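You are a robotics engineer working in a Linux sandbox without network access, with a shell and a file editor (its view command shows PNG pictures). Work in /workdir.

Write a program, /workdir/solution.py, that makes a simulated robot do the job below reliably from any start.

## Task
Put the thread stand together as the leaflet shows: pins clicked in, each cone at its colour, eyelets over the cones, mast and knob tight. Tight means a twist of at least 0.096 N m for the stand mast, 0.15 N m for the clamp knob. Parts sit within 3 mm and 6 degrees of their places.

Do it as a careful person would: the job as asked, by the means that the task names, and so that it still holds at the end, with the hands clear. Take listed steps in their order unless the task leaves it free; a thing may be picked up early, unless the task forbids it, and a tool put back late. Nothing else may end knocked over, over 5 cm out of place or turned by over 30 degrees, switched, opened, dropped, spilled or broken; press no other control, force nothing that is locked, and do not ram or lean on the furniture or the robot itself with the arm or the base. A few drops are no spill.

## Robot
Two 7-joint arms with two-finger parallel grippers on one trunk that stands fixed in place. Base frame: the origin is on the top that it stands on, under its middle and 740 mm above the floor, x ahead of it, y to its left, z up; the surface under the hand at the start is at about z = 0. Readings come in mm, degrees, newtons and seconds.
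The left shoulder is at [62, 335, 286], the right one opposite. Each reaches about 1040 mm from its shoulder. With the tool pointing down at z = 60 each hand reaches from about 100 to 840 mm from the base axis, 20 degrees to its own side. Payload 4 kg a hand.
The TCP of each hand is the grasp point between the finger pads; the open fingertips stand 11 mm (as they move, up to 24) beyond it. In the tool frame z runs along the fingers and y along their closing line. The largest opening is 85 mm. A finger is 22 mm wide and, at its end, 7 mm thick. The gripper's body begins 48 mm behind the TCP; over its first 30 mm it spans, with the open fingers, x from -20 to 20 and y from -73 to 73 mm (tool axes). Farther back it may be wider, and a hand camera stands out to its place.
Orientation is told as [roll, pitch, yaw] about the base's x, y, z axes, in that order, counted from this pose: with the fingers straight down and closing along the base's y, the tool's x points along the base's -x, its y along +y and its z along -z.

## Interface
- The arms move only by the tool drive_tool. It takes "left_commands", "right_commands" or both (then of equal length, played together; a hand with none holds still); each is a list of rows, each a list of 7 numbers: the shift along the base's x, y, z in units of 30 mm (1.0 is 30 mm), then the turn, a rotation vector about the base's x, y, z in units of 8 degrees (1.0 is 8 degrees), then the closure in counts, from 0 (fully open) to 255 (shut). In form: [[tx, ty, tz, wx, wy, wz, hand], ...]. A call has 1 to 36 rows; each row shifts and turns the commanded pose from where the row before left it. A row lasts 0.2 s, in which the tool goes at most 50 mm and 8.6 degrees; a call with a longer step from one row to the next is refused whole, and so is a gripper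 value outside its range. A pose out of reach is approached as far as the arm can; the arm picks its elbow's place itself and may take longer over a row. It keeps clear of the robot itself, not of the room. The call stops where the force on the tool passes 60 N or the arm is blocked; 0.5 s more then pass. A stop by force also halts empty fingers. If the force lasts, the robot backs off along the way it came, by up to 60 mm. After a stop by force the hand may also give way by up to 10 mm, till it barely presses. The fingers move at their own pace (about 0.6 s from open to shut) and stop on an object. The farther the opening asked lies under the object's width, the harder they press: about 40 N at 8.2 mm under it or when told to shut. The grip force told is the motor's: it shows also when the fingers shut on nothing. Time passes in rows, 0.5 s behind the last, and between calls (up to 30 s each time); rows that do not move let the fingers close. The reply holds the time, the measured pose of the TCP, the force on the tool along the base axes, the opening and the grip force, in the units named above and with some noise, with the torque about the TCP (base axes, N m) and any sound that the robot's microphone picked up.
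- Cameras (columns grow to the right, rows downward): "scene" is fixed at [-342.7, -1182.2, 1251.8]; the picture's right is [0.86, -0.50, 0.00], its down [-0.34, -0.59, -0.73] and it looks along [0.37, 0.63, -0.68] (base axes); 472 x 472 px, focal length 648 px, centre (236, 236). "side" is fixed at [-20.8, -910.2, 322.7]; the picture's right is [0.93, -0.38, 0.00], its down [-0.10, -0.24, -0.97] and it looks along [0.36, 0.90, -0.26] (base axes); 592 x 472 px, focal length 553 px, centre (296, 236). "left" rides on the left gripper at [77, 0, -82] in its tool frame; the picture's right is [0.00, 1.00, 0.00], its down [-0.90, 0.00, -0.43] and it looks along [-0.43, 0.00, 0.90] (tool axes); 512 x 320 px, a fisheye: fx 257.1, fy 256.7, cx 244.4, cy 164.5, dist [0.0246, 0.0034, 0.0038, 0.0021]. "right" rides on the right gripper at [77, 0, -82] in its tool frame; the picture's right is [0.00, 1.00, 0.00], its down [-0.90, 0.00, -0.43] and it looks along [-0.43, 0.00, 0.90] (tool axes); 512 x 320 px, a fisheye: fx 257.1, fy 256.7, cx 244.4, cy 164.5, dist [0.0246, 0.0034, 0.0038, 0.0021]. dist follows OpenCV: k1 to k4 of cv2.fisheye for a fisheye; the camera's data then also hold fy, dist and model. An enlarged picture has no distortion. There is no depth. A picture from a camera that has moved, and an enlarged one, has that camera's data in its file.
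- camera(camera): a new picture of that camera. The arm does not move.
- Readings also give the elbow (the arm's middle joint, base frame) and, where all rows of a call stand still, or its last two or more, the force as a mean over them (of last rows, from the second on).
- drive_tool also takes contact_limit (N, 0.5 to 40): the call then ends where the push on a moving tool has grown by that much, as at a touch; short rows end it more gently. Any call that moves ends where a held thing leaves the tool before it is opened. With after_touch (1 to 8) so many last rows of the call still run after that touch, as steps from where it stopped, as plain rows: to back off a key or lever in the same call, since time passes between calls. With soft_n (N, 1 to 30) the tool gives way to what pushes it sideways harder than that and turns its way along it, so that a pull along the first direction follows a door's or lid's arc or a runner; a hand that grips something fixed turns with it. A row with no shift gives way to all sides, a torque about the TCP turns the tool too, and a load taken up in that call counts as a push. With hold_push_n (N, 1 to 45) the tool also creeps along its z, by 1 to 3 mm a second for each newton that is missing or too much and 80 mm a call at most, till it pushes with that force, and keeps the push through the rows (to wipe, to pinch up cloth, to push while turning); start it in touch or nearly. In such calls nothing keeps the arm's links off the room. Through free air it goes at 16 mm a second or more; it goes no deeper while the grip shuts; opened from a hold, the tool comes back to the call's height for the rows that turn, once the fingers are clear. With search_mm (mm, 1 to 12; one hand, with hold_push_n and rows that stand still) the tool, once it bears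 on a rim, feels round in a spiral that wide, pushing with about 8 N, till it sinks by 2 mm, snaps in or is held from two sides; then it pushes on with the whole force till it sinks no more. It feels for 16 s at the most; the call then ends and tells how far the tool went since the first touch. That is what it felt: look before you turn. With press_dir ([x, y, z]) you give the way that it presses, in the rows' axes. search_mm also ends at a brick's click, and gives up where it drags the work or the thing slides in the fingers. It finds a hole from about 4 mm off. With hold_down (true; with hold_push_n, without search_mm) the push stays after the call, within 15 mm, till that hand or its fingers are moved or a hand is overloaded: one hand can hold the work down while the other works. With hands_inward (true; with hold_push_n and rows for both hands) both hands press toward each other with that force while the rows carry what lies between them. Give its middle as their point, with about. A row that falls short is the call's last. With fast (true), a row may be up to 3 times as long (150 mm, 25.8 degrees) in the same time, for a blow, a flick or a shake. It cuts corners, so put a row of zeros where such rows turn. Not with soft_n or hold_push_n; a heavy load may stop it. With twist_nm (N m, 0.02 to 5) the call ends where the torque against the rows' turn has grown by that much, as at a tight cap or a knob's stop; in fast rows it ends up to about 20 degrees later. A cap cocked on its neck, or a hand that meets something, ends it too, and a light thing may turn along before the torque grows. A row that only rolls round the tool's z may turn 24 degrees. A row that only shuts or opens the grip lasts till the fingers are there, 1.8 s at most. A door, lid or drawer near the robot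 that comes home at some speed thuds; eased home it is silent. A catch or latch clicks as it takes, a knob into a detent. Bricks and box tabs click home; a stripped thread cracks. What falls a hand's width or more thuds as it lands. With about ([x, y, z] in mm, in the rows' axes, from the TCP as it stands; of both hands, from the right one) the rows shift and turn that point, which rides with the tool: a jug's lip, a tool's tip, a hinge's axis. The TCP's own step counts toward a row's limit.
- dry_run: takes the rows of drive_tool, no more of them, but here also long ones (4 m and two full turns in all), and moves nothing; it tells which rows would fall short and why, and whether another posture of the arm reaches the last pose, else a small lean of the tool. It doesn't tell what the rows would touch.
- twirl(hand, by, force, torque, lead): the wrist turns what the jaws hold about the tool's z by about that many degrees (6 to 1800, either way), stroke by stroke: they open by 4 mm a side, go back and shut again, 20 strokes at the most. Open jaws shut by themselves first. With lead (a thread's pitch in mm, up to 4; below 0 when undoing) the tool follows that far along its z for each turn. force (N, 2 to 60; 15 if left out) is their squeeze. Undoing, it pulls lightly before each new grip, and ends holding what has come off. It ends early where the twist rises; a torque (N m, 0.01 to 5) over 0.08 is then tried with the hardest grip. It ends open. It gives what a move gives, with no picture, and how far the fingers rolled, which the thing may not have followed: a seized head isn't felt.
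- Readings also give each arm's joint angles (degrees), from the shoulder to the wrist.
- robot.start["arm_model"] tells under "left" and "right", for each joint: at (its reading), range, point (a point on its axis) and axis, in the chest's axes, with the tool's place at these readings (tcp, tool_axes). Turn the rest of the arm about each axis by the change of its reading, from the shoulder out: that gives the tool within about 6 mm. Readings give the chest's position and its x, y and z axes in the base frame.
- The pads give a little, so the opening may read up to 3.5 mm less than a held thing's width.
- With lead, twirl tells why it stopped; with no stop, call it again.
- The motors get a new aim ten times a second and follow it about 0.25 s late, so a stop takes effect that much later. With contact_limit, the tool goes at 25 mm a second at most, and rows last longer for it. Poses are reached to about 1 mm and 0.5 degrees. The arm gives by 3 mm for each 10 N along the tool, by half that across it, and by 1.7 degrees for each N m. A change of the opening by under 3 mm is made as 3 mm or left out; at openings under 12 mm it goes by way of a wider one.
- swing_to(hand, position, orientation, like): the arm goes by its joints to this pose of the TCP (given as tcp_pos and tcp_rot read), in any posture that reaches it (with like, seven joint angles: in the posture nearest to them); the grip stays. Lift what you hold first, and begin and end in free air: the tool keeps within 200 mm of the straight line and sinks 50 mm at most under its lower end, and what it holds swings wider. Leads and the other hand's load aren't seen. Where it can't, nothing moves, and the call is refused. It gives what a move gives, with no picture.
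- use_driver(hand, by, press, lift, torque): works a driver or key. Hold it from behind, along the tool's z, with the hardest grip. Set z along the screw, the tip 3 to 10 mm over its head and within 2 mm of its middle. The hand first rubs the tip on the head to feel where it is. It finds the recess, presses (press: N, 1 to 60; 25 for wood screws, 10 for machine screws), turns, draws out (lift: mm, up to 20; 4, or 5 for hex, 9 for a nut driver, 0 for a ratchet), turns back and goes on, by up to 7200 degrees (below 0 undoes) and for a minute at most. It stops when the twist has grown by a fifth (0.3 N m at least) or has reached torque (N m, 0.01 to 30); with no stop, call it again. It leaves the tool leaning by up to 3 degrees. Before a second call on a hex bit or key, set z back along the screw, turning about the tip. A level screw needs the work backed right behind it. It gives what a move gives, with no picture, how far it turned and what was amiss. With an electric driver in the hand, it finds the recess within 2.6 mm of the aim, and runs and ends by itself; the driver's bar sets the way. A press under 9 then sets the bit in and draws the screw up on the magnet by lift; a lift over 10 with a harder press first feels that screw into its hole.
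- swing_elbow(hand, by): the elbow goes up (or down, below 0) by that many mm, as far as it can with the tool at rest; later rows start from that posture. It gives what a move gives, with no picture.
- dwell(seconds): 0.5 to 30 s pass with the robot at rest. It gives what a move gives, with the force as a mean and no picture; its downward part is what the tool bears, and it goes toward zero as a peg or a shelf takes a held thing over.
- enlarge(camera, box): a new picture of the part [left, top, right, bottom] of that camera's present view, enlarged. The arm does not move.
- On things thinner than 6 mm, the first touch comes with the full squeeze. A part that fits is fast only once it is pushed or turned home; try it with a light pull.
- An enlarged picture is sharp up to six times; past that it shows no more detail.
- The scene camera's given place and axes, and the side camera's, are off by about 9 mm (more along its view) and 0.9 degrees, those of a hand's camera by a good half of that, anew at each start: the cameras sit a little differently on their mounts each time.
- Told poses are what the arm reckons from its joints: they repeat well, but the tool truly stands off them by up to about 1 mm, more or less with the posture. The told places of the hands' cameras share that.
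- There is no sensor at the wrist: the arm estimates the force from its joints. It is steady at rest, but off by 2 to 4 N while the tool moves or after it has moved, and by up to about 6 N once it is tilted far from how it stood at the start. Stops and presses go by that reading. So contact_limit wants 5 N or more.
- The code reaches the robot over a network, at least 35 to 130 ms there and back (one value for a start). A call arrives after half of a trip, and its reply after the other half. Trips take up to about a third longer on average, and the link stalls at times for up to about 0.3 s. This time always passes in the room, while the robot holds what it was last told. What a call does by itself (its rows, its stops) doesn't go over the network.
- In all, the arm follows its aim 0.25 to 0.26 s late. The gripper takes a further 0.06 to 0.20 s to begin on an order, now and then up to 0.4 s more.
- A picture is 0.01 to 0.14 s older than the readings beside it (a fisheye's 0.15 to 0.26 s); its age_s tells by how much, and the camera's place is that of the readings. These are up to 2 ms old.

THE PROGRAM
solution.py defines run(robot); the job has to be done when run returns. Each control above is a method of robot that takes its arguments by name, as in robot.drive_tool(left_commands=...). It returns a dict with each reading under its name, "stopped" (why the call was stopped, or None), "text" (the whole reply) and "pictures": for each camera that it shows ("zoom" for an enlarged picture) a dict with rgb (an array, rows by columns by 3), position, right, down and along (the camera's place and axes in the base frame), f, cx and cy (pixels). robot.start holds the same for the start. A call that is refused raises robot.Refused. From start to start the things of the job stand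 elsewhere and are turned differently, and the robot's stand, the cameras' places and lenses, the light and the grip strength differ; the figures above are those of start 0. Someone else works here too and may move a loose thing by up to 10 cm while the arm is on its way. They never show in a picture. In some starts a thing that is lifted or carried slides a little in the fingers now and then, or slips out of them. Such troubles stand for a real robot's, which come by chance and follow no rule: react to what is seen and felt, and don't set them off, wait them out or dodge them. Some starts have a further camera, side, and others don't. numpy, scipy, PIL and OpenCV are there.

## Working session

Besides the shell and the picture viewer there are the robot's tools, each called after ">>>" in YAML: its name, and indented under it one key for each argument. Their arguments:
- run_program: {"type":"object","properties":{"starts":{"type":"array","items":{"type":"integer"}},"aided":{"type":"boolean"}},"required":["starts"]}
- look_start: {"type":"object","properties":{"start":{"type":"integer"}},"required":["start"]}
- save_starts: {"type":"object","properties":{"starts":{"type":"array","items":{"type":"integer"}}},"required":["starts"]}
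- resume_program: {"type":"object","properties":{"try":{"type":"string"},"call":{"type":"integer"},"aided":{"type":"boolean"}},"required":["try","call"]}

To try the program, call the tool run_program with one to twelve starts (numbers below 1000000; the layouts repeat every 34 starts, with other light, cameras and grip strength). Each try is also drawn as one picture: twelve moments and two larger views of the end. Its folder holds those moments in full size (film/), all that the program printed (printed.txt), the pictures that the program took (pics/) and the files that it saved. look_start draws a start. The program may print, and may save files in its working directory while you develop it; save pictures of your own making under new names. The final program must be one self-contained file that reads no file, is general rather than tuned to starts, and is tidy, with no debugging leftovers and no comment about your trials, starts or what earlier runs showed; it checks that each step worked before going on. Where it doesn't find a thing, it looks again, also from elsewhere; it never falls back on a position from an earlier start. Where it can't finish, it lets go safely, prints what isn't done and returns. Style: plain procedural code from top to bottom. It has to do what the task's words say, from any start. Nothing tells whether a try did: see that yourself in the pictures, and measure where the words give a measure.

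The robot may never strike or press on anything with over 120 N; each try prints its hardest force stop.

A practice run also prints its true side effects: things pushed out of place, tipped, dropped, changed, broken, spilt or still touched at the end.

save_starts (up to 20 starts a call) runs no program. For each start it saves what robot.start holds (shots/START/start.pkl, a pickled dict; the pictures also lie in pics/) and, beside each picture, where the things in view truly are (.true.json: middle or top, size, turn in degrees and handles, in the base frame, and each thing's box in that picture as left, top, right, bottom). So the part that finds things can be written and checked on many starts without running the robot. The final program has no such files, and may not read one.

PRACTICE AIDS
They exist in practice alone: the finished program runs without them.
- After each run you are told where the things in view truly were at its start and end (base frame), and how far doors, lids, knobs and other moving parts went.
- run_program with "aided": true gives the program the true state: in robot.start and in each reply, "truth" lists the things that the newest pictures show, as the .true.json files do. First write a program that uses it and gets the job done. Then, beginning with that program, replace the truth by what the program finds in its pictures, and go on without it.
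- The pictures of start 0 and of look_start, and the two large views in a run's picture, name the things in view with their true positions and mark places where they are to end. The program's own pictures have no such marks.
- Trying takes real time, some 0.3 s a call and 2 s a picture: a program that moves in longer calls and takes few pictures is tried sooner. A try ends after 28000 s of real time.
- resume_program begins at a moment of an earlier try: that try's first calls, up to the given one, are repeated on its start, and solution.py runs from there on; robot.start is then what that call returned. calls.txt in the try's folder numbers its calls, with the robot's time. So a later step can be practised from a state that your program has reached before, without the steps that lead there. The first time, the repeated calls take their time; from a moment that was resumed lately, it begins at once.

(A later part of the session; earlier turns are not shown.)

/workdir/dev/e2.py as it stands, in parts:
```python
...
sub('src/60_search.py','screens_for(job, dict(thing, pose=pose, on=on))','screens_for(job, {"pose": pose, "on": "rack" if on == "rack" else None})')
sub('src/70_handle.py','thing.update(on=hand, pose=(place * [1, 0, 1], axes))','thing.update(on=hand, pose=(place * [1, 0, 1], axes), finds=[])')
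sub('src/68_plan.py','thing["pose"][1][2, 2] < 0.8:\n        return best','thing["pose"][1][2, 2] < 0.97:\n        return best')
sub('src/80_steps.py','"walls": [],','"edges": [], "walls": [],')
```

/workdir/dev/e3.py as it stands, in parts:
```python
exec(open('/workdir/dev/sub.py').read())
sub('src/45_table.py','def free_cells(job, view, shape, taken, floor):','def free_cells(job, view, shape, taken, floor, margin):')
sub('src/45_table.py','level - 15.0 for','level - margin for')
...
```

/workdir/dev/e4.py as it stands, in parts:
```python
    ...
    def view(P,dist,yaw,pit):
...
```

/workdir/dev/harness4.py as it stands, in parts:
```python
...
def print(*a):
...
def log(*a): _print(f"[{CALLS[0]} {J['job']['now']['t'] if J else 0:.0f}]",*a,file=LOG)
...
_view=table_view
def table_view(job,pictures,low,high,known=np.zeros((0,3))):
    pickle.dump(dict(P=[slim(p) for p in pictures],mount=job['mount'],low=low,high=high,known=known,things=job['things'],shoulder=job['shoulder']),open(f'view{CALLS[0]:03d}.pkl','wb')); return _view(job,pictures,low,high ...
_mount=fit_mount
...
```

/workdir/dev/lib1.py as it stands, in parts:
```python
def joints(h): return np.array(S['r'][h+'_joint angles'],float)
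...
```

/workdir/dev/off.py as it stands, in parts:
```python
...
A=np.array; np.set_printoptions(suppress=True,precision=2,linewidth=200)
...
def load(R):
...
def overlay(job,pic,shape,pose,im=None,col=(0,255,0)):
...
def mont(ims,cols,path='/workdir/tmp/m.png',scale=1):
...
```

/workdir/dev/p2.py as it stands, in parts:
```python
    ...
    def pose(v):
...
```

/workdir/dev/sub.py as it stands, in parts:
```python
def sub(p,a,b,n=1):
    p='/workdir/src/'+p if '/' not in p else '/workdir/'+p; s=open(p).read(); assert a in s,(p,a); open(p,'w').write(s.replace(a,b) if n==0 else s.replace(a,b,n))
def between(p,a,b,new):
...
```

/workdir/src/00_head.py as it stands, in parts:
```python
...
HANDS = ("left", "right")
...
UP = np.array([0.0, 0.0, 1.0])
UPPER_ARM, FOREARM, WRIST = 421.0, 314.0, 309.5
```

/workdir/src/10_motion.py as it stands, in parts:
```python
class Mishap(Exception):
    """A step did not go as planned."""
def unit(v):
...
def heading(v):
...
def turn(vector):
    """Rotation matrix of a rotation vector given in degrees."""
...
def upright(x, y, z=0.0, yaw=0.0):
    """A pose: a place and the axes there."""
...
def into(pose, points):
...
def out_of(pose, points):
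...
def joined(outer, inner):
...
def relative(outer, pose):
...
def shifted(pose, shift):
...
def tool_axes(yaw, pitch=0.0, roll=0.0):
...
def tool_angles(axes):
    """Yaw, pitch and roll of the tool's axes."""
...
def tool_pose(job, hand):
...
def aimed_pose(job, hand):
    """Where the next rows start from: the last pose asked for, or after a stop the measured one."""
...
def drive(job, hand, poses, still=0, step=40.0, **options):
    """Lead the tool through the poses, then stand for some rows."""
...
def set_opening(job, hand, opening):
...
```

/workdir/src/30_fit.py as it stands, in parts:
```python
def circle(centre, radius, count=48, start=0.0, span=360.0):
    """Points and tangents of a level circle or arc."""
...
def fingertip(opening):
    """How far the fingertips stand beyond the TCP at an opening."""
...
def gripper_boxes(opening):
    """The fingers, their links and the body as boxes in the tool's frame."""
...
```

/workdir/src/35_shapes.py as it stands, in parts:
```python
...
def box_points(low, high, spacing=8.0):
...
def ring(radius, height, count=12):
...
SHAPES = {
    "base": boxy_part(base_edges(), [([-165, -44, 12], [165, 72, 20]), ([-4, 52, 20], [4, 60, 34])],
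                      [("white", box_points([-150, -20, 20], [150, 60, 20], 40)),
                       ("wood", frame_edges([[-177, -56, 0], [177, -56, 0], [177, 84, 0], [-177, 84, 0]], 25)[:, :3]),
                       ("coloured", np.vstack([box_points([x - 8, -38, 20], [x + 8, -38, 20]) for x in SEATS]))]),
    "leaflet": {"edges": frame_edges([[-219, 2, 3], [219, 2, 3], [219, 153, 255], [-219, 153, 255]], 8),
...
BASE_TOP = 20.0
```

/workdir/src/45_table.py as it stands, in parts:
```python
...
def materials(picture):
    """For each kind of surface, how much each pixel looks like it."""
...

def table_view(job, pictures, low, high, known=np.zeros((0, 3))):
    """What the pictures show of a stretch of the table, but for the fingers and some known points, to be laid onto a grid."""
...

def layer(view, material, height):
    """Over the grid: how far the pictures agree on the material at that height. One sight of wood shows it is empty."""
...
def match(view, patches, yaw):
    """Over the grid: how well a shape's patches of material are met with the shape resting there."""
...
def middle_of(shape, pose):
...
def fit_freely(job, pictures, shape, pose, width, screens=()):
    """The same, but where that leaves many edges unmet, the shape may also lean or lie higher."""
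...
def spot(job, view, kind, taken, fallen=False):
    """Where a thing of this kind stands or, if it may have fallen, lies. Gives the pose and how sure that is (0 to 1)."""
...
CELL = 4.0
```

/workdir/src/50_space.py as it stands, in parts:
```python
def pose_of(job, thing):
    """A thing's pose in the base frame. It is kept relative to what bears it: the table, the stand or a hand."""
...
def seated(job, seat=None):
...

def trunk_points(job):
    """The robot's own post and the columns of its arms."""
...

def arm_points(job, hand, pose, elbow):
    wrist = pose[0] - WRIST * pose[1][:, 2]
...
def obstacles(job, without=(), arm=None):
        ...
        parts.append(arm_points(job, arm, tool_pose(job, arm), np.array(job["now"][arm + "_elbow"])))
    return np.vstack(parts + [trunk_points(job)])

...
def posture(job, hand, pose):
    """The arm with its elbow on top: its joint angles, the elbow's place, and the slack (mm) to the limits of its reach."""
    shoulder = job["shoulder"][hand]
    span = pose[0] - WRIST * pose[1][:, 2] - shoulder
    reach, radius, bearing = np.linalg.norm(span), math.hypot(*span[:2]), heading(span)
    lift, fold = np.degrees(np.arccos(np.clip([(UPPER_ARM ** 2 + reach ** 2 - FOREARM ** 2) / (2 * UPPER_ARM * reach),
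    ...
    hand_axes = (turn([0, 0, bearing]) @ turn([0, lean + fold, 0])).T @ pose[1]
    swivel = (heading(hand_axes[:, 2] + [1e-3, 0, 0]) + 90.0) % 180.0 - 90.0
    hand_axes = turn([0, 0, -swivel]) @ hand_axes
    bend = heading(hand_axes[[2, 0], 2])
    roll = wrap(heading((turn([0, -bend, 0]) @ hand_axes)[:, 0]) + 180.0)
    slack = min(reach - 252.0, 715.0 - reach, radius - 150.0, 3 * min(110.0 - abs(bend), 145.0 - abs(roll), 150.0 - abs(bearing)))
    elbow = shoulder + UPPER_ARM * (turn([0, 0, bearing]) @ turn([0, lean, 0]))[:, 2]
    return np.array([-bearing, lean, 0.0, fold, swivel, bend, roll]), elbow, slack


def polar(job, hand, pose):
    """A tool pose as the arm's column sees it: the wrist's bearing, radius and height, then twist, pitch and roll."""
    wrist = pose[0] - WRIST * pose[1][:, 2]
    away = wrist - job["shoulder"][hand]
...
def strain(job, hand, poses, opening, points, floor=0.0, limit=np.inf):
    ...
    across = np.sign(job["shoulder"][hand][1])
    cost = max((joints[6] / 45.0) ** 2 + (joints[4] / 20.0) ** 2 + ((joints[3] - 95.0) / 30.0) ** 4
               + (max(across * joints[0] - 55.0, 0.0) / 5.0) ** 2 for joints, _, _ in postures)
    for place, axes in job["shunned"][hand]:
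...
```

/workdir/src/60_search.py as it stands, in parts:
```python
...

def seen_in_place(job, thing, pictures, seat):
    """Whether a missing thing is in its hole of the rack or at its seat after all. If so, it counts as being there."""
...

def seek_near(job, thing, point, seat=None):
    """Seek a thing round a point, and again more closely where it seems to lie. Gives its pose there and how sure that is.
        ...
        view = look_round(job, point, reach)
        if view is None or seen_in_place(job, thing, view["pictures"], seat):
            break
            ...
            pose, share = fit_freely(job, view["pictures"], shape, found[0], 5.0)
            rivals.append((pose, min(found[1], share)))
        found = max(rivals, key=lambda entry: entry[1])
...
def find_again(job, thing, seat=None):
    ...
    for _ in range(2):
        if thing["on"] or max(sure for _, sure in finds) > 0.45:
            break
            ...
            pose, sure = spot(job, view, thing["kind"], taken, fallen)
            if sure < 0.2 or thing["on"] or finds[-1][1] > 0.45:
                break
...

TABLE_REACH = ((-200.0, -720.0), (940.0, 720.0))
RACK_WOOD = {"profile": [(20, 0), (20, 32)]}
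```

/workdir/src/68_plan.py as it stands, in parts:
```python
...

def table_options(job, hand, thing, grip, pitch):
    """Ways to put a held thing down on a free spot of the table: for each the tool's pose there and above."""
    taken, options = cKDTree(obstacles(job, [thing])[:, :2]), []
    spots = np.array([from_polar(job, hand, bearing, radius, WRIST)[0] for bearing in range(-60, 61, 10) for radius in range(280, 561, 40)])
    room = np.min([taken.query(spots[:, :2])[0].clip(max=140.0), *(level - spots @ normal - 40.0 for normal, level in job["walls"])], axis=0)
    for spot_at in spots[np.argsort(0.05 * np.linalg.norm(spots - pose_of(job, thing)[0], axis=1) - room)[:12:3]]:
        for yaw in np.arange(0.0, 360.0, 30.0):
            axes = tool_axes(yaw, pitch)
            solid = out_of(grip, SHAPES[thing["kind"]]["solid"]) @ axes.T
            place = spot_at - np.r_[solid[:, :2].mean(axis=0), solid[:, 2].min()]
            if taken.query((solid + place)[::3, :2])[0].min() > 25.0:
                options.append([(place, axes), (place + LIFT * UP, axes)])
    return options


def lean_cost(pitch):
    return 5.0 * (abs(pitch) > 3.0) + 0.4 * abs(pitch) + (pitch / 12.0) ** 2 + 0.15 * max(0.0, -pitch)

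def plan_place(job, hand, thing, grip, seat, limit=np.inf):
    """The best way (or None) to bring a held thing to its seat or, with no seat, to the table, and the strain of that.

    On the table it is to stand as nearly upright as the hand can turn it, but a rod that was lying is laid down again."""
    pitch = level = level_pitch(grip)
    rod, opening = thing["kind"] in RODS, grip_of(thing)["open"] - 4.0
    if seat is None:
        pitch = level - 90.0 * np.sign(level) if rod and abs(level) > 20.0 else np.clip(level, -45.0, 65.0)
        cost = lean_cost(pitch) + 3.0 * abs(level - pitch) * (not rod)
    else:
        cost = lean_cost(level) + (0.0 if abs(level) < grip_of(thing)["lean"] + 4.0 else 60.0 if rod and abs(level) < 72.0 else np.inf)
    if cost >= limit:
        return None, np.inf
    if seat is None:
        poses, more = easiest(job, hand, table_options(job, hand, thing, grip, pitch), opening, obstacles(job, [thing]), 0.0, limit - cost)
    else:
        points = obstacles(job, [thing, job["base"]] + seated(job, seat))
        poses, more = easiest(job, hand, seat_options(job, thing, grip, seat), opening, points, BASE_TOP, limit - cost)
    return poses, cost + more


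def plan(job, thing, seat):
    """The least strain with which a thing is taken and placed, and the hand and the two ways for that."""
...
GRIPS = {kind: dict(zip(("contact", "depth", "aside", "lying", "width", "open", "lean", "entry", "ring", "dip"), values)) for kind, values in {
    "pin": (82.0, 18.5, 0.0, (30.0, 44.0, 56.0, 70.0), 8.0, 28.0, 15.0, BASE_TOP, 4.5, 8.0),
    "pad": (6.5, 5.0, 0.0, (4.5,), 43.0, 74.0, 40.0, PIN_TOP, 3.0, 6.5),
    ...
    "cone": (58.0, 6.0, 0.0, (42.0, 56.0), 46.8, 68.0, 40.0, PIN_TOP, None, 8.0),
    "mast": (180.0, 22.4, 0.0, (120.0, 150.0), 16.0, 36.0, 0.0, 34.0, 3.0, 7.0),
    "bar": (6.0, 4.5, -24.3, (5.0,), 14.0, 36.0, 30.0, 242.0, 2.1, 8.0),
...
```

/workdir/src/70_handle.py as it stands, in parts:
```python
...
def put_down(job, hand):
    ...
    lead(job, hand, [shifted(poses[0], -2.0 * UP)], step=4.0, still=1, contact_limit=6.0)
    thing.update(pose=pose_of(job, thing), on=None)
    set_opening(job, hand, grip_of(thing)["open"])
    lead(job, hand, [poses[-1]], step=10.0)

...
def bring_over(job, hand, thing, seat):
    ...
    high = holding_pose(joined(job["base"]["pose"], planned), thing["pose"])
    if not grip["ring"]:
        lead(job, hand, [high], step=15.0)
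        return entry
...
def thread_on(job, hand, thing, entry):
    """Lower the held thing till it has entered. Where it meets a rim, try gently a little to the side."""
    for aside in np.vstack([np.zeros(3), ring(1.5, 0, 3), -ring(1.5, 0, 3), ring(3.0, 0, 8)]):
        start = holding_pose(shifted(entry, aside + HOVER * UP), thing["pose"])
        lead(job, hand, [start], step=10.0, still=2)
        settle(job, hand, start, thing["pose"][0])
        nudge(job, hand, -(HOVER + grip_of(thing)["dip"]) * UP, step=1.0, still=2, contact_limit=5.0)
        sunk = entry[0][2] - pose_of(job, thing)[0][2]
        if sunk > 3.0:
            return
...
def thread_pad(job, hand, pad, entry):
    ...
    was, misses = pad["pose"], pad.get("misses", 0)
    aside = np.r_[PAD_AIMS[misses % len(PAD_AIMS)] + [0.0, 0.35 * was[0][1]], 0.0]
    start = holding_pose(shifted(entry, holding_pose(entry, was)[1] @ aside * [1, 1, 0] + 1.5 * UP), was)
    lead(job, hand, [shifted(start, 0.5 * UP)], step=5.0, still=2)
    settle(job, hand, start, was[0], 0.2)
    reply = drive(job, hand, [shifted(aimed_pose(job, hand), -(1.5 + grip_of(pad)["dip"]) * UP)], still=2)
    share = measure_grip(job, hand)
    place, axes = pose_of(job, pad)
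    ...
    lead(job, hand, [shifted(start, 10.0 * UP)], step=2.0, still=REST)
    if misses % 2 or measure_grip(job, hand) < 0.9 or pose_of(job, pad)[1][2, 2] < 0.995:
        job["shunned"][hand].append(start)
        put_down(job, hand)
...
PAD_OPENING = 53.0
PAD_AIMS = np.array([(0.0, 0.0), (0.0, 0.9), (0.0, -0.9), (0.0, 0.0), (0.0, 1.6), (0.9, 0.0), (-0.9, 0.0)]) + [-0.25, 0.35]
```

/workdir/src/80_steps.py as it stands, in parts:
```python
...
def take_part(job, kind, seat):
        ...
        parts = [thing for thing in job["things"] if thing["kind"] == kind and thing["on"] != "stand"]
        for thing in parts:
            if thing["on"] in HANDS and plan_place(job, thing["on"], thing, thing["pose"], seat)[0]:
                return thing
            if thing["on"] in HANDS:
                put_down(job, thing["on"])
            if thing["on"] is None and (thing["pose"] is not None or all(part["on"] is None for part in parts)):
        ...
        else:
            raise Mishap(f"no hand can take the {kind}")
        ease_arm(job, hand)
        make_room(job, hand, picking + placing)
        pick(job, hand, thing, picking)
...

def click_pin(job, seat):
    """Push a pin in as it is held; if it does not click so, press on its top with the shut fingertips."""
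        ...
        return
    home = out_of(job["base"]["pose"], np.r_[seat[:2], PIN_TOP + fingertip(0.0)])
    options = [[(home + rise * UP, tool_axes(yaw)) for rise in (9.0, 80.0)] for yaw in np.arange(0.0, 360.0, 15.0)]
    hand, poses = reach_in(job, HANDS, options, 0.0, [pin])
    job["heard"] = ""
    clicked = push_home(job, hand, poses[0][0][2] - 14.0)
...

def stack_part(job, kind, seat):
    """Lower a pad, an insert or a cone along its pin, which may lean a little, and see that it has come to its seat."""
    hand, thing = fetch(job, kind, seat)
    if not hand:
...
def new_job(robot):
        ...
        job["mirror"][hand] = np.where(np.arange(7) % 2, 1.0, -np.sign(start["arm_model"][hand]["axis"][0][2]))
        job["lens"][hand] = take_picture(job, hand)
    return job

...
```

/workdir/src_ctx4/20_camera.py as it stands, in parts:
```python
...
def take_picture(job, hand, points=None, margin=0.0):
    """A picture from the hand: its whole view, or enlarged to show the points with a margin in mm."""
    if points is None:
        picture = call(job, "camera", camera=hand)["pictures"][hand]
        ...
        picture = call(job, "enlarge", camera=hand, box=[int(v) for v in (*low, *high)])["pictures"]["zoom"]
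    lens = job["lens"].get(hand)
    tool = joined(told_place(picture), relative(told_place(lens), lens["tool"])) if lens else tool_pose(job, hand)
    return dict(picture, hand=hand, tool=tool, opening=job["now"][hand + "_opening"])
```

View /workdir/tmp/m.png

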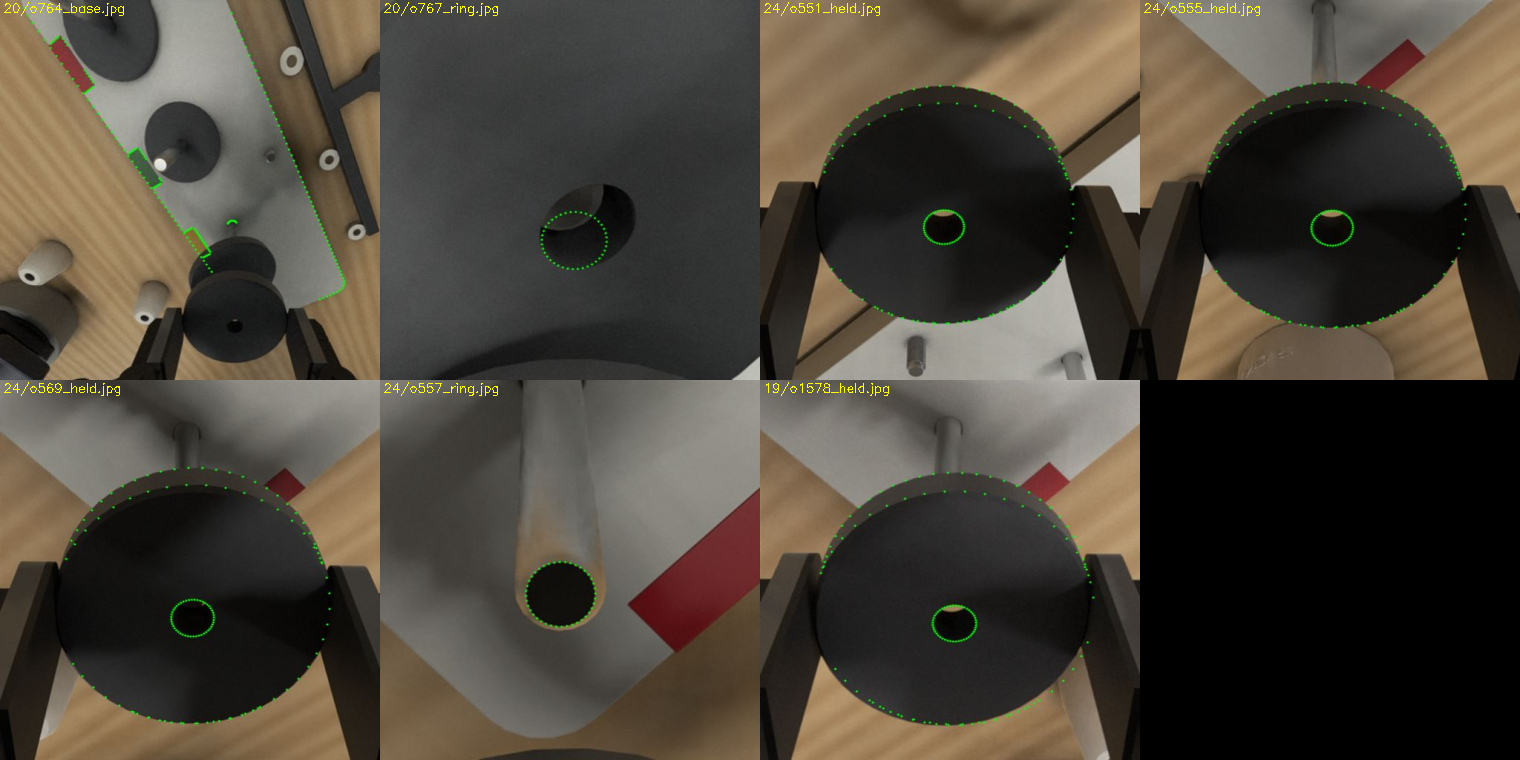

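```bash
cd /workdir && cat > dev/l1.py <<'E'
exec(open('/workdir/dev/off.py').read())
for d in sorted(glob.glob('/workdir/runs/034_*'))+['/workdir/runs/032_start7','/workdir/runs/032_start12','/workdir/runs/032_start10']:
    J=pickle.load(open(sorted(glob.glob(d+'/job*.pkl'))[0],'rb')); out=[]
    for h in HANDS:
        L=J['lens'][h]; r=relative(L['tool'],told_place(L)); out+=[r[0],r[1][:,2].round(4)*100]
    print(d[-11:],*out)
import json
for s in (7,12,19,20,24):
    S=pickle.load(open(f'/workdir/shots/{s}/start.pkl','rb')); job={'now':S}
    print(s,*[relative(tool_pose(job,h),told_place(S['pictures'][h]))[0] for h in HANDS])
E
python3 dev/l1.py
```

```text
034_start14 [ 76.1   0.8 -81.4] [-43.01  -0.04  90.28] [ 77.5  -0.1 -81.5] [-42.99  -0.01  90.29]
034_start17 [ 76.5  -0.6 -81.5] [-42.95   0.06  90.3 ] [ 76.7   0.4 -81.5] [-42.95   0.13  90.31]
034_start18 [ 77.4  -0.9 -81.5] [-43.03   0.04  90.27] [ 77.26   0.16 -81.53] [-43.03   0.13  90.27]
034_start19 [ 77.76  -0.66 -81.24] [-43.03  -0.1   90.28] [ 76.5   -0.33 -81.3 ] [-43.03  -0.03  90.27]
034_start20 [ 76.44  -1.3  -81.27] [-43.12   0.07  90.22] [ 76.82   0.07 -81.57] [-43.03  -0.08  90.28]
034_start24 [ 75.98  -0.25 -81.34] [-43.03  -0.1   90.27] [ 76.5   0.4 -81.5] [-42.96   0.01  90.3 ]
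/032_start7 [ 76.26  -1.47 -81.23] [-42.93   0.04  90.32] [ 76.4   0.1 -81.7] [-43.02   0.06  90.28]
032_start12 [ 77.     1.23 -81.6 ] [-43.07  -0.11  90.25] [ 77.6    0.54 -81.6 ] [-43.07  -0.15  90.26]
032_start10 [ 76.94   1.3  -81.47] [-43.09   0.17  90.23] [ 77.1   -0.23 -81.5 ] [-43.15   0.2   90.22]
7 [ 76.26  -1.47 -81.33] [ 76.5   0.1 -81.8]
12 [ 77.     1.03 -81.6 ] [ 77.6    0.44 -81.6 ]
19 [ 77.76  -0.76 -81.24] [ 76.7   -0.13 -81.4 ]
20 [ 76.64  -1.4  -81.37] [ 76.72   0.27 -81.67]
24 [ 75.98  -0.25 -81.44] [ 76.6   0.4 -81.6]
```

```bash
cd /workdir && cat > dev/l2.py <<'E'
exec(open('/workdir/dev/off.py').read())
import re
for d in sorted(glob.glob('/workdir/runs/034_*'))+['/workdir/runs/032_start7','/workdir/runs/032_start12','/workdir/runs/032_start10']:
    D={'l':[],'r':[]}
    for l in open(d+'/log.txt'):
        m=re.match(r'\[(\d+) \d+\] +picked ([lr]) \[([^]]*)\] \[([^]]*)\]',l)
        if not m or not os.path.exists(f'{d}/held{int(m[1]):03d}.pkl'): continue
        p=pickle.load(open(f'{d}/held{int(m[1]):03d}.pkl','rb'))['pic']; rot=[float(x) for x in m[4].split()]
        T=(A([float(x) for x in m[3].split()]),tool_axes(rot[2],rot[1],rot[0])); D[m[2]].append(into(T,told_place(p)[0]))
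    J=pickle.load(open(sorted(glob.glob(d+'/job*.pkl'))[0],'rb'))
    print(d[-8:],*[f"{h} n{len(D[h[0]])} lens {into(J['lens'][h]['tool'],told_place(J['lens'][h])[0]).round(1)} later {np.mean(D[h[0]],axis=0).round(1)} sd {np.std(D[h[0]],axis=0).round(1)}" for h in HANDS if D[h[0]]])
E
python3 dev/l2.py
```

```text
_start14 left n4 lens [ 76.1   0.8 -81.4] later [ 77.5  -0.8 -81.4] sd [0.6 0.4 0.2] right n15 lens [ 77.5  -0.1 -81.5] later [ 76.9  -0.3 -81.6] sd [0.4 0.2 0.2]
_start17 left n12 lens [ 76.5  -0.6 -81.5] later [ 77.2   0.6 -81.4] sd [0.4 0.4 0.2] right n8 lens [ 76.7   0.4 -81.5] later [ 77.    0.  -81.7] sd [0.1 0.2 0.1]
_start18 left n6 lens [ 77.4  -0.9 -81.5] later [ 76.4   0.8 -81.3] sd [0.3 0.2 0.2] right n9 lens [ 77.3   0.2 -81.5] later [ 77.    0.2 -81.6] sd [0.3 0.1 0.2]
_start19 left n11 lens [ 77.8  -0.7 -81.2] later [ 76.6   0.6 -81.4] sd [0.6 0.3 0.2] right n9 lens [ 76.5  -0.3 -81.3] later [ 77.1   0.1 -81.6] sd [0.2 0.2 0.2]
_start20 left n11 lens [ 76.4  -1.3 -81.3] later [ 77.6   0.4 -81.4] sd [0.5 0.9 0.2] right n14 lens [ 76.8   0.1 -81.6] later [ 77.1  -0.1 -81.6] sd [0.2 0.3 0.1]
_start24 left n15 lens [ 76.   -0.3 -81.3] later [ 77.5   0.2 -81.2] sd [0.2 0.7 0.3] right n10 lens [ 76.5   0.4 -81.5] later [ 77.    0.  -81.6] sd [0.2 0.2 0.2]
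2_start7 left n6 lens [ 76.3  -1.5 -81.2] later [ 77.4   0.5 -81.4] sd [0.8 0.8 0.2] right n4 lens [ 76.4   0.1 -81.7] later [ 77.1   0.  -81.8] sd [0.2 0.3 0.3]
_start12 left n3 lens [ 77.    1.2 -81.6] later [ 76.2  -0.5 -81.4] sd [0.4 0.2 0. ] right n5 lens [ 77.6   0.5 -81.6] later [ 76.8  -0.1 -81.4] sd [0.2 0.3 0.2]
_start10 left n1 lens [ 76.9   1.3 -81.5] later [ 76.2  -0.8 -81. ] sd [0. 0. 0.] right n7 lens [ 77.1  -0.2 -81.5] later [ 76.8   0.1 -81.4] sd [0.3 0.4 0.1]
```

```bash
cd /workdir; cat > dev/l3.py <<'E'
exec(open('/workdir/dev/off.py').read())
import re
N=A([77,0,-81.5])
for d in ['034_start20','034_start24','034_start14']:
    d='/workdir/runs/'+d; J=pickle.load(open(sorted(glob.glob(d+'/job*.pkl'))[0],'rb'))
    for h in HANDS:
        L=J['lens'][h]; rows=[(L['tool'],L)]
        for l in open(d+'/log.txt'):
            m=re.match(r'\[(\d+) \d+\] +picked ([lr]) \[([^]]*)\] \[([^]]*)\]',l)
            if not m or m[2]!=h[0] or not os.path.exists(f'{d}/held{int(m[1]):03d}.pkl'): continue
            rot=[float(x) for x in m[4].split()]; rows.append(((A([float(x) for x in m[3].split()]),tool_axes(rot[2],rot[1],rot[0])),pickle.load(open(f'{d}/held{int(m[1]):03d}.pkl','rb'))['pic']))
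        print(d[-7:],h,' '.join(f"{tool_angles(T[1])[0]:.0f}:{(told_place(p)[0]-out_of(T,N)).round(1)}".replace('  ',' ').replace('[ ','[') for T,p in rows[:9]))
E
python3 dev/l3.py
```

```text
start20 left 0:[0.6 -1.3 -0.2] 90:[0.6 -1. -0.2] 90:[0.8 -1.1 -0.1] -150:[0.9 -0.9 -0.4] 120:[0.8 -1.2 -0.1] -150:[0.5 -0.9 -0. ] 165:[0.5 -1.  0.1] -165:[0.4 -1.1 0.2] -179:[0.5 -1.6 -0.1]
start20 right -0:[0.2 0.1 0.1] -90:[0.3 0.1 -0.2] -90:[0.4 -0.1 0. ] -90:[0.5 0.3 0. ] -135:[-0.  0.2 0.1] 145:[-0.2 0.5 0.3] -180:[0.2 0.3 0.2] 180:[0.3 0.2 0.1] -150:[0.1 0.2 0.2]
start24 left -0:[1. -0.3 -0.2] 90:[0.8 -0.5 -0.2] 90:[1. -0.6 -0. ] 142:[1. -0.2 -0.5] 135:[0.6 -0.6 0.1] 135:[1.1 -0.3 -0.3] 120:[0.8 -0.2 -0.5] -150:[0.7 -0.3 -0.1] -150:[0.7 -0.6 -0.5]
start24 right 0:[0.5 0.4 0. ] -90:[0.3 -0.1 0.2] -135:[-0.  0.1 0.1] -165:[0.  0.1 -0.1] -30:[0.3 0.4 0.2] -165:[0.1 -0. -0.3] -150:[0.1 0.2 -0.1] -105:[0.2 -0.  0. ] -150:[0.3 -0.  0.4]
start14 left 0:[0.9 0.8 -0.1] 106:[1.  0.7 -0.4] -165:[0.8 0.8 -0. ] 150:[0.9 0.7 -0.1] -150:[0.7 0.7 0.1]
start14 right 0:[-0.5 -0.1 0. ] -90:[-0.3 0.4 0. ] -90:[-0.3 0.3 0.2] -90:[-0.4 -0.2 0.3] -135:[-0.4 0.2 -0.2] -165:[-0.7 -0.1 0.1] 165:[-0.5 0.1 -0.1] -165:[-0.4 0.4 0.1] 15:[-0.2 0.1 0.3]
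```

```bash
cd /workdir && cp -r src src_ctx9 && cat dev/sub.py && cat > tmp/e1.py <<'E'
exec(open('/workdir/dev/sub.py').read())
def R(f,old,new,n=1):
    p='/workdir/src/'+f; s=open(p).read(); assert s.count(old)>=1,(f,old); assert n==0 or s.count(old)==n,(f,old,s.count(old)); open(p,'w').write(s.replace(old,new))
# 1 camera from readings
R('20_camera.py','''    """A picture from the hand: its whole view, or enlarged to show the points with a margin in mm."""
''','''    """A picture from the resting hand: its whole view, or enlarged to show the points with a margin in mm.

    The camera's place is reckoned from the tool's readings, so that what it measures agrees with them."""
''')
R('20_camera.py','''    lens = job["lens"].get(hand)
    tool = joined(told_place(picture), relative(told_place(lens), lens["tool"])) if lens else tool_pose(job, hand)
    return dict(picture, hand=hand, tool=tool, opening=job["now"][hand + "_opening"])
''','''    picture = dict(picture, hand=hand, tool=tool_pose(job, hand), opening=job["now"][hand + "_opening"])
    lens = job["lens"].setdefault(hand, picture)
    place, axes = joined(picture["tool"], relative(lens["tool"], told_place(lens)))
    return dict(picture, position=place, right=axes[:, 0], down=axes[:, 1], along=axes[:, 2])
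''')
R('80_steps.py','''        job["lens"][hand] = take_picture(job, hand)
''','''        take_picture(job, hand)
''')
# 2 pad aims
R('70_handle.py','PAD_AIMS = np.array([(0.0, 0.0), (0.0, 0.9), (0.0, -0.9), (0.0, 0.0), (0.0, 1.6), (0.9, 0.0), (-0.9, 0.0)]) + [-0.25, 0.35]',
  'PAD_AIMS = [(0.0, 0.0, 0.0), (0.0, 0.0, 0.0), (0.0, 0.8, 0.0), (0.0, -0.8, 0.0), (0.8, 0.0, 0.0), (-0.8, 0.0, 0.0)]')
R('70_handle.py','''    aside = np.r_[PAD_AIMS[misses % len(PAD_AIMS)] + [0.0, 0.35 * was[0][1]], 0.0]
    start = holding_pose(shifted(entry, holding_pose(entry, was)[1] @ aside * [1, 1, 0] + 1.5 * UP), was)
''','''    aside = holding_pose(entry, was)[1] @ PAD_AIMS[misses % len(PAD_AIMS)]
    start = holding_pose(shifted(entry, np.r_[aside[:2], 1.5]), was)
''')
# 3 tap
R('80_steps.py','''def click_pin(job, seat):''','''def point_at_pin(job, seat, rise):
    """Bring shut fingertips over the pin at a seat. Gives the hand, its pose there and its pose higher up."""
    top = out_of(job["base"]["pose"], np.r_[seat[:2], PIN_TOP + fingertip(0.0)])
    options = [[(top + height * UP, tool_axes(yaw)) for height in (rise, 80.0)] for yaw in np.arange(0.0, 360.0, 15.0)]
    return reach_in(job, empty_hands(job), options, 0.0, seated(job, seat))


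def click_pin(job, seat):''')
R('80_steps.py','''    home = out_of(job["base"]["pose"], np.r_[seat[:2], PIN_TOP + fingertip(0.0)])
    options = [[(home + rise * UP, tool_axes(yaw)) for rise in (9.0, 80.0)] for yaw in np.arange(0.0, 360.0, 15.0)]
    hand, poses = reach_in(job, HANDS, options, 0.0, [pin])
''','''    hand, poses = point_at_pin(job, seat, 9.0)
''')
R('80_steps.py','''def stack_part(job, kind, seat):
    """Lower a pad, an insert or a cone along its pin, which may lean a little, and see that it has come to its seat."""
''','''def tap_pad(job, seat):
    """A pad that was lost at its pin may be perched on the tip. A light tap levels it, and it slides down."""
    for pad in job["things"]:
        if pad["on"] is None and pad.pop("at tip", False):
            hand, poses = point_at_pin(job, seat, 28.0)
            nudge(job, hand, -27.0 * UP, step=2.0, still=2, contact_limit=5.0)
            lead(job, hand, [poses[-1]], step=15.0)


def stack_part(job, kind, seat):
    """Lower a pad, an insert or a cone along its pin, which may lean a little, and see that it has come to its seat."""
    tap_pad(job, seat)
''')
R('70_handle.py','''    reply = drive(job, hand, [shifted(aimed_pose(job, hand), -(1.5 + grip_of(pad)["dip"]) * UP)], still=2)
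''','''    pad["at tip"] = True
    reply = drive(job, hand, [shifted(aimed_pose(job, hand), -(1.5 + grip_of(pad)["dip"]) * UP)], still=2)
''')
R('70_handle.py','''    if misses % 2 or measure_grip(job, hand) < 0.9 or pose_of(job, pad)[1][2, 2] < 0.995:
''','''    if measure_grip(job, hand) < 0.9 or misses % 2 or pose_of(job, pad)[1][2, 2] < 0.995:
''')
R('70_handle.py','''    thing.update(pose=pose_of(job, thing), on=None)
    set_opening(job, hand, grip_of(thing)["open"])
''','''    thing.update({"pose": pose_of(job, thing), "on": None, "at tip": False})
    set_opening(job, hand, grip_of(thing)["open"])
''')
# 4 posture
R('50_space.py','''    """The arm with its elbow on top: its joint angles, the elbow's place, and the slack (mm) to the limits of its reach."""
''','''    """The arm with its elbow on top: its joint angles, the elbow's place, and the slack (mm) to the limits of its reach.

    With the wrist straight, or the tool leaning sideways, the elbow may swing round: it has to be clear of the walls there too."""
''')
R('50_space.py','''    swivel = (heading(hand_axes[:, 2] + [1e-3, 0, 0]) + 90.0) % 180.0 - 90.0
''','''    swivel = heading(hand_axes[:, 2])
''')
R('50_space.py','''    slack = min(reach - 252.0, 715.0 - reach, radius - 150.0, 3 * min(110.0 - abs(bend), 145.0 - abs(roll), 150.0 - abs(bearing)))
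    elbow = shoulder + UPPER_ARM * (turn([0, 0, bearing]) @ turn([0, lean, 0]))[:, 2]
    return np.array([-bearing, lean, 0.0, fold, swivel, bend, roll]), elbow, slack
''','''    elbow = shoulder + UPPER_ARM * (turn([0, 0, bearing]) @ turn([0, lean, 0]))[:, 2]
    aside = unit(span * (span @ pose[1][:, 2]) / reach ** 2 - pose[1][:, 2])
    swung = shoulder + UPPER_ARM * (math.cos(math.radians(lift)) * span / reach + math.sin(math.radians(lift)) * aside)
    angles = min(110.0 - bend, bend - 12.0, 110.0 - abs(swivel), 145.0 - abs(roll), 150.0 - abs(bearing))
    slack = min(reach - 252.0, 715.0 - reach, radius - 150.0, 3.0 * angles, *(level - normal @ swung - 70.0 for normal, level in job["walls"]))
    return np.array([-bearing, lean, 0.0, fold, swivel, bend, roll]), elbow, slack
''')
R('50_space.py','''+ ((joints[3] - 95.0) / 30.0) ** 4
''','''+ ((joints[3] - 95.0) / 30.0) ** 4 + (max(28.0 - joints[5], 0.0) / 5.0) ** 2
''')
# 6 pecks
R('70_handle.py','''    """Lower the held thing till it has entered. Where it meets a rim, try gently a little to the side."""
    for aside in np.vstack([np.zeros(3), ring(1.5, 0, 3), -ring(1.5, 0, 3), ring(3.0, 0, 8)]):
        start = holding_pose(shifted(entry, aside + HOVER * UP), thing["pose"])
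''','''    """Lower the held thing till it has entered. Where it meets a rim, try gently a little to the side.

    A leaning hand's camera judges distance poorly, so the tries then spread farther along its view."""
    closing, spread = unit(holding_pose(entry, thing["pose"])[1][:, 1] * [1, 1, 0]), 1.0 + abs(level_pitch(thing["pose"])) / 14.0
    tries = sorted(((1.6 * i + 0.8 * j, 1.4 * j) for i in range(-6, 7) for j in range(-2, 3)), key=lambda aside: math.hypot(aside[0] / spread, aside[1]))
    for along, across in tries[:19]:
        start = holding_pose(shifted(entry, along * np.cross(closing, UP) + across * closing + HOVER * UP), thing["pose"])
''')
R('70_handle.py','''    if not grip["ring"]:
''','''    if not grip["ring"] or level_pitch(thing["pose"]) < -32.0:
''')
E
python3 tmp/e1.py && grep -n "def sub\|def between" dev/sub.py
```

```text
def sub(p,a,b,n=1):
    p='/workdir/src/'+p if '/' not in p else '/workdir/'+p; s=open(p).read(); assert a in s,(p,a); open(p,'w').write(s.replace(a,b) if n==0 else s.replace(a,b,n))
def between(p,a,b,new):
    p='/workdir/src/'+p if '/' not in p else '/workdir/'+p; s=open(p).read(); i=s.index(a); j=s.index(b,i) if b else len(s); open(p,'w').write(s[:i]+new+s[j:])
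1:def sub(p,a,b,n=1):
3:def between(p,a,b,new):
```

```bash
cd /workdir && cat > tmp/e2.py <<'E'
exec(open('/workdir/dev/sub.py').read())
sub('70_handle.py','''    if not grip["ring"] or level_pitch(thing["pose"]) < -32.0:
''','''    if not grip["ring"] or (thing["kind"] in RODS and level_pitch(thing["pose"]) < -32.0):
''')
between('68_plan.py','def table_options','def lean_cost','''def table_options(job, hand, thing, grip, pitch):
    """Ways to put a held thing down on a free spot of the table: for each the tool's pose there and above."""
    taken, options = cKDTree(obstacles(job, [thing])[:, :2]), []
    for radius in (340.0, 420.0, 500.0, 580.0, 660.0):
        spots = np.array([from_polar(job, hand, bearing, radius, WRIST)[0] for bearing in range(-64, 65, 4)])
        room = np.min([taken.query(spots[:, :2])[0], *(level - spots @ normal - 40.0 for normal, level in job["edges"])], axis=0)
        for yaw in np.arange(0.0, 360.0, 30.0) if room.max() > 55.0 else ():
            axes = tool_axes(yaw, pitch)
            solid = out_of(grip, SHAPES[thing["kind"]]["solid"]) @ axes.T
            place = spots[room.argmax()] - np.r_[solid[:, :2].mean(axis=0), solid[:, 2].min()]
            if taken.query((solid + place)[::3, :2])[0].min() > 25.0:
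                options.append([(place, axes), (place + LIFT * UP, axes)])
    return options


''')
between('68_plan.py','def plan_place','def plan(','''def plan_place(job, hand, thing, grip, seat, limit=np.inf):
    """The best way (or None) to bring a held thing to its seat or, with no seat, to the table, and the strain of that.

    On the table it is to stand as nearly upright as the hand can turn it, but a rod that was lying is laid down again."""
    level, rod, opening = level_pitch(grip), thing["kind"] in RODS, grip_of(thing)["open"] - 4.0
    if seat is not None:
        cost = lean_cost(level) + (0.0 if abs(level) < grip_of(thing)["lean"] + 4.0 else 60.0 if rod and abs(level) < 72.0 else np.inf)
        points = obstacles(job, [thing, job["base"]] + seated(job, seat))
        poses, more = easiest(job, hand, seat_options(job, thing, grip, seat) if cost < limit else [], opening, points, BASE_TOP, limit - cost)
        return poses, cost + more if poses else np.inf
    wanted, best = level - 90.0 * np.sign(level) if rod and abs(level) > 20.0 else level, (None, limit)
    for pitch in np.unique(np.clip(wanted * np.linspace(0.0, 1.0, 7), -45.0, 55.0))[::-1 if wanted > 0 else 1]:
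        cost = lean_cost(pitch) + 3.0 * abs(wanted - pitch) + 100.0 * (abs(wanted - pitch) > 25.0)
        if cost < best[1]:
            poses, more = easiest(job, hand, table_options(job, hand, thing, grip, pitch), opening, obstacles(job, [thing]), 0.0, best[1] - cost)
            best = (poses, cost + more) if poses else best
    return best


''')
sub('68_plan.py','"pin": (82.0, 18.5, 0.0, (30.0, 44.0, 56.0, 70.0)','"pin": (82.0, 18.5, 0.0, (16.0, 30.0, 44.0, 56.0, 70.0, 84.0)')
sub('68_plan.py','(120.0, 150.0), 16.0','(70.0, 110.0, 145.0, 180.0), 16.0')
# search
between('60_search.py','def seen_in_place','def seek_near','''def seen_in_place(job, thing, view, seat):
    """Whether a missing thing is in its hole of the rack or at its seat after all. If so, it counts as being there."""
    guesses = [(thing["home"], "rack")] if "home" in thing else []
    guesses += [] if seat is None else [(joined(job["base"]["pose"], upright(*seat)), "stand")]
    for pose, on in guesses:
        if np.linalg.norm(view["grid"] - pose[0] * [1, 1, 0], axis=-1).min() < CELL:
            screens = screens_for(job, {"pose": pose, "on": "rack" if on == "rack" else None})
            found, share = fit_freely(job, view["pictures"], SHAPES[thing["kind"]], pose, 4.0, screens)
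            if share > 0.55 and np.linalg.norm(found[0] - pose[0]) < 3.5:
                thing.update(pose=pose if on == "rack" else upright(*seat), on=on)
                return True
    return False


''')
sub('60_search.py','seen_in_place(job, thing, view["pictures"], seat)','seen_in_place(job, thing, view, seat)')
sub('60_search.py','rivals.append((pose, min(found[1], share)))','rivals.append((pose, min((found[1] + share) / 2.0, share)))')
sub('60_search.py','for _, sure in finds) > 0.45','for _, sure in finds) > FOUND')
sub('60_search.py','finds[-1][1] > 0.45','finds[-1][1] > FOUND')
sub('60_search.py','TABLE_REACH = ','FOUND = 0.4\nTABLE_REACH = ')
between('45_table.py','def table_view','def layer','''def blank(mask, camera, points, margin, whole=False):
    """Blank out some points in a camera's mask with a margin in mm: each by itself, or all that lies between them."""
    points = points[(points - camera["place"]) @ camera["axes"][:, 2] > 10.0]
    radii = margin * camera["focus"][0] / np.linalg.norm(points - camera["place"], axis=1)
    spots = np.c_[project(camera, points), radii].clip(-9000, 9000).round().astype(np.int32)
    for u, v, radius in spots.tolist():
        cv2.circle(mask, (u, v), radius, 0.0, -1)
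    if whole and len(spots):
        cv2.fillConvexPoly(mask, cv2.convexHull(spots[:, :2].copy()), 0.0)


def table_view(job, pictures, low, high, known=None):
    """What the pictures show of a stretch of the table, to be laid onto a grid.

    The fingers are left out. So are, if given, the points of known things, and then also the robot and what is beyond the table."""
    x, y = np.meshgrid(np.arange(low[0], high[0], CELL), np.arange(low[1], high[1], CELL), indexing="ij")
    sights = []
    for picture in pictures:
        camera, clear = camera_of(picture, job["mount"][picture["hand"]]), np.ones(picture["rgb"].shape[:2], np.float32)
        blank(clear, camera, out_of(picture["tool"], np.vstack([box_points(*box, 4.0) for box in gripper_boxes(picture["opening"])])), 3.5)
        if known is not None:
            blank(clear, camera, known, 6.0)
            for part in trunk_parts(job):
                blank(clear, camera, part, 10.0, whole=True)
            for normal, level in job["edges"]:
                blank(clear, camera, box_points([level + 8.0, -900, 0], [level + 56.0, 900, 0], 16.0) @ turn([0, 0, heading(normal)]).T, 14.0)
        clear[[0, -1]] = clear[:, [0, -1]] = 0.0
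        sights.append({"camera": camera, "clear": clear, "maps": materials(picture), "pixels": {}})
    return {"pictures": pictures, "grid": np.stack([x, y, 0.0 * x], axis=-1), "sights": sights, "layers": {}}


''')
between('50_space.py','def trunk_points','def arm_points','''def trunk_parts(job):
    """Points of the robot's own post and of the columns of its arms."""
    post = [tube([0, 0, 0], [0, 0, 75], 52), box_points([-105, -35, 75], [85, 35, 110], 12), tube([15, 0, 110], [-215, 0, 900], 26)]
    return post + [tube(shoulder * [1, 1, 0], shoulder + 50 * UP, 48) for shoulder in job["shoulder"].values()]


''')
sub('50_space.py','parts + [trunk_points(job)]','parts + trunk_parts(job)')
sub('80_steps.py','''        else:
            raise Mishap(f"no hand can take the {kind}")
''','''        else:
            for thing in parts:
                thing["on"] = thing["on"] if thing["on"] == "rack" else None
            raise Mishap(f"no hand can take the {kind}")
''')
sub('dev/harness4.py','def table_view(job,pictures,low,high,known=np.zeros((0,3))):','def table_view(job,pictures,low,high,known=None):')
sub('dev/harness4.py',"shoulder=job['shoulder']),open(f'view","shoulder=job['shoulder'],edges=job['edges']),open(f'view")
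E
python3 tmp/e2.py && ./build.sh && cat > dev/v2.py <<'E'
exec(open('/workdir/dev/off.py').read())
ims=[]
for a in sys.argv[1:]:
    f,kind=a.split(':'); D=pickle.load(open(f'/workdir/runs/{f}.pkl','rb')); JJ=pickle.load(open(sorted(glob.glob('/workdir/runs/'+f.split('/')[0]+'/job*.pkl'),key=os.path.getmtime)[-1],'rb'))
    job=dict(mount=D['mount'],things=D['things'],shoulder=D['shoulder'],base=D['things'][0],edges=JJ.get('edges',[])); t0=time.time()
    v=table_view(job,D['P'],D['low'],D['high'],D['known']); pose,sure=spot(job,v,kind,obstacles(job),True)
    if pose is None: print(a,None); continue
    print(a,len(D['P']),middle_of(SHAPES[kind],pose).round(),'tilt %.0f sure %.2f %.0fs'%(np.degrees(np.arccos(np.clip(pose[1][2,2],-1,1))),sure,time.time()-t0))
    m=middle_of(SHAPES[kind],pose); p=min(D['P'],key=lambda p:np.linalg.norm(unit(m-p['position'])-p['along'])); c=project(camera_of(p,job['mount'][p['hand']]),m); k=int(p['f']*.6)
    ims.append(cv2.resize(cv2.getRectSubPix(overlay(job,p,SHAPES[kind],pose),(k,k),tuple(map(float,c))),(260,260),interpolation=cv2.INTER_AREA))
mont(ims,5)
E
grep -E "SPOTF.*cpu [2-9][0-9]" runs/034_start{17,18,19,20,24}/log.txt | sed -E 's/runs\///; s/\/log.txt//; s/ +/ /g;s/array//' | cut -c1-90 | awk '!s[$1]++' | head -24
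```

```text
1856 solution.py
034_start17:[766 1327] SPOTF mast (([ -58.7, -142. , 7.7]), -90, 90) 0.46 cpu 63
034_start17:[797 1432] SPOTF mast (([-58.2, 400.3, 7.3]), 84, 83) 0.40 cpu 58
034_start17:[860 1582] SPOTF mast (([-60. , 253.6, 7.3]), -84, 83) 0.36 cpu 58
034_start17:[888 1682] SPOTF mast (([ -40.3, -633.8, 31.5]), -84, 97) 0.40 cpu 59
034_start18:[249 426] SPOTF pin (([ 13.1, -47.4, 2.5]), 95, 78) 0.40 cpu 22
034_start18:[279 506] SPOTF pin (([ 13.1, -47.4, 2.5]), 95, 78) 0.40 cpu 21
034_start18:[336 624] SPOTF pin (([26.1, 42.8, 2.5]), -105, 78) 0.35 cpu 22
034_start18:[362 700] SPOTF pin (([25.7, 42.3, 2.5]), -109, 78) 0.35 cpu 22
034_start18:[470 957] SPOTF pin (([673.6, 136.9, 2.5]), 172, 78) 0.29 cpu 20
034_start18:[519 1059] SPOTF pin (([ 17.6, -46.7, 2.5]), 98, 78) 0.40 cpu 25
034_start18:[541 1134] SPOTF pin (([-2.4, 49.4, 2.5]), -78, 78) 0.36 cpu 23
034_start18:[1056 2106] SPOTF mast (([ 69.4, -38.3, 7.3]), -177, 83) 0.32 cpu 57
034_start18:[1086 2212] SPOTF mast (([-126.7, -584. , 31.5]), 152, 97) 0.28 cpu 53
034_start18:[1138 2342] SPOTF mast (([ -88.7, -552.2, 31.5]), 134, 97) 0.35 cpu 42
034_start18:[1158 2420] SPOTF mast (([ -34.4, -489.1, 31.5]), 85, 97) 0.30 cpu 42
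034_start19:[157 256] SPOTF pin (([239.8, 55.1, 23.5]), -88, 90) 0.40 cpu 25
034_start19:[191 349] SPOTF pin (([240.2, 46.6, 23.5]), -88, 90) 0.35 cpu 24
034_start19:[246 478] SPOTF pin (([-8.2, 45.7, 2.5]), -85, 78) 0.34 cpu 22
034_start19:[279 580] SPOTF pin (([ 12.7, -48.8, 2.5]), 167, 78) 0.31 cpu 21
034_start19:[997 1708] SPOTF pin (([243.9, -75.5, 23.5]), 92, 90) 0.39 cpu 20
034_start19:[1077 1898] SPOTF pin (([23.4, 42.5, 2.5]), -105, 78) 0.37 cpu 24
034_start19:[1109 1982] SPOTF pin (([23.4, 42.5, 2.5]), -105, 78) 0.37 cpu 26
034_start19:[2559 4570] SPOTF red cone (([307.6, 285.3, 48. ]), 53, 95) 0.20 cpu 28
034_start19:[2590 4638] SPOTF red cone (([234.6, 142.5, 46.3]), -103, 102) 0.20 cpu 23
```

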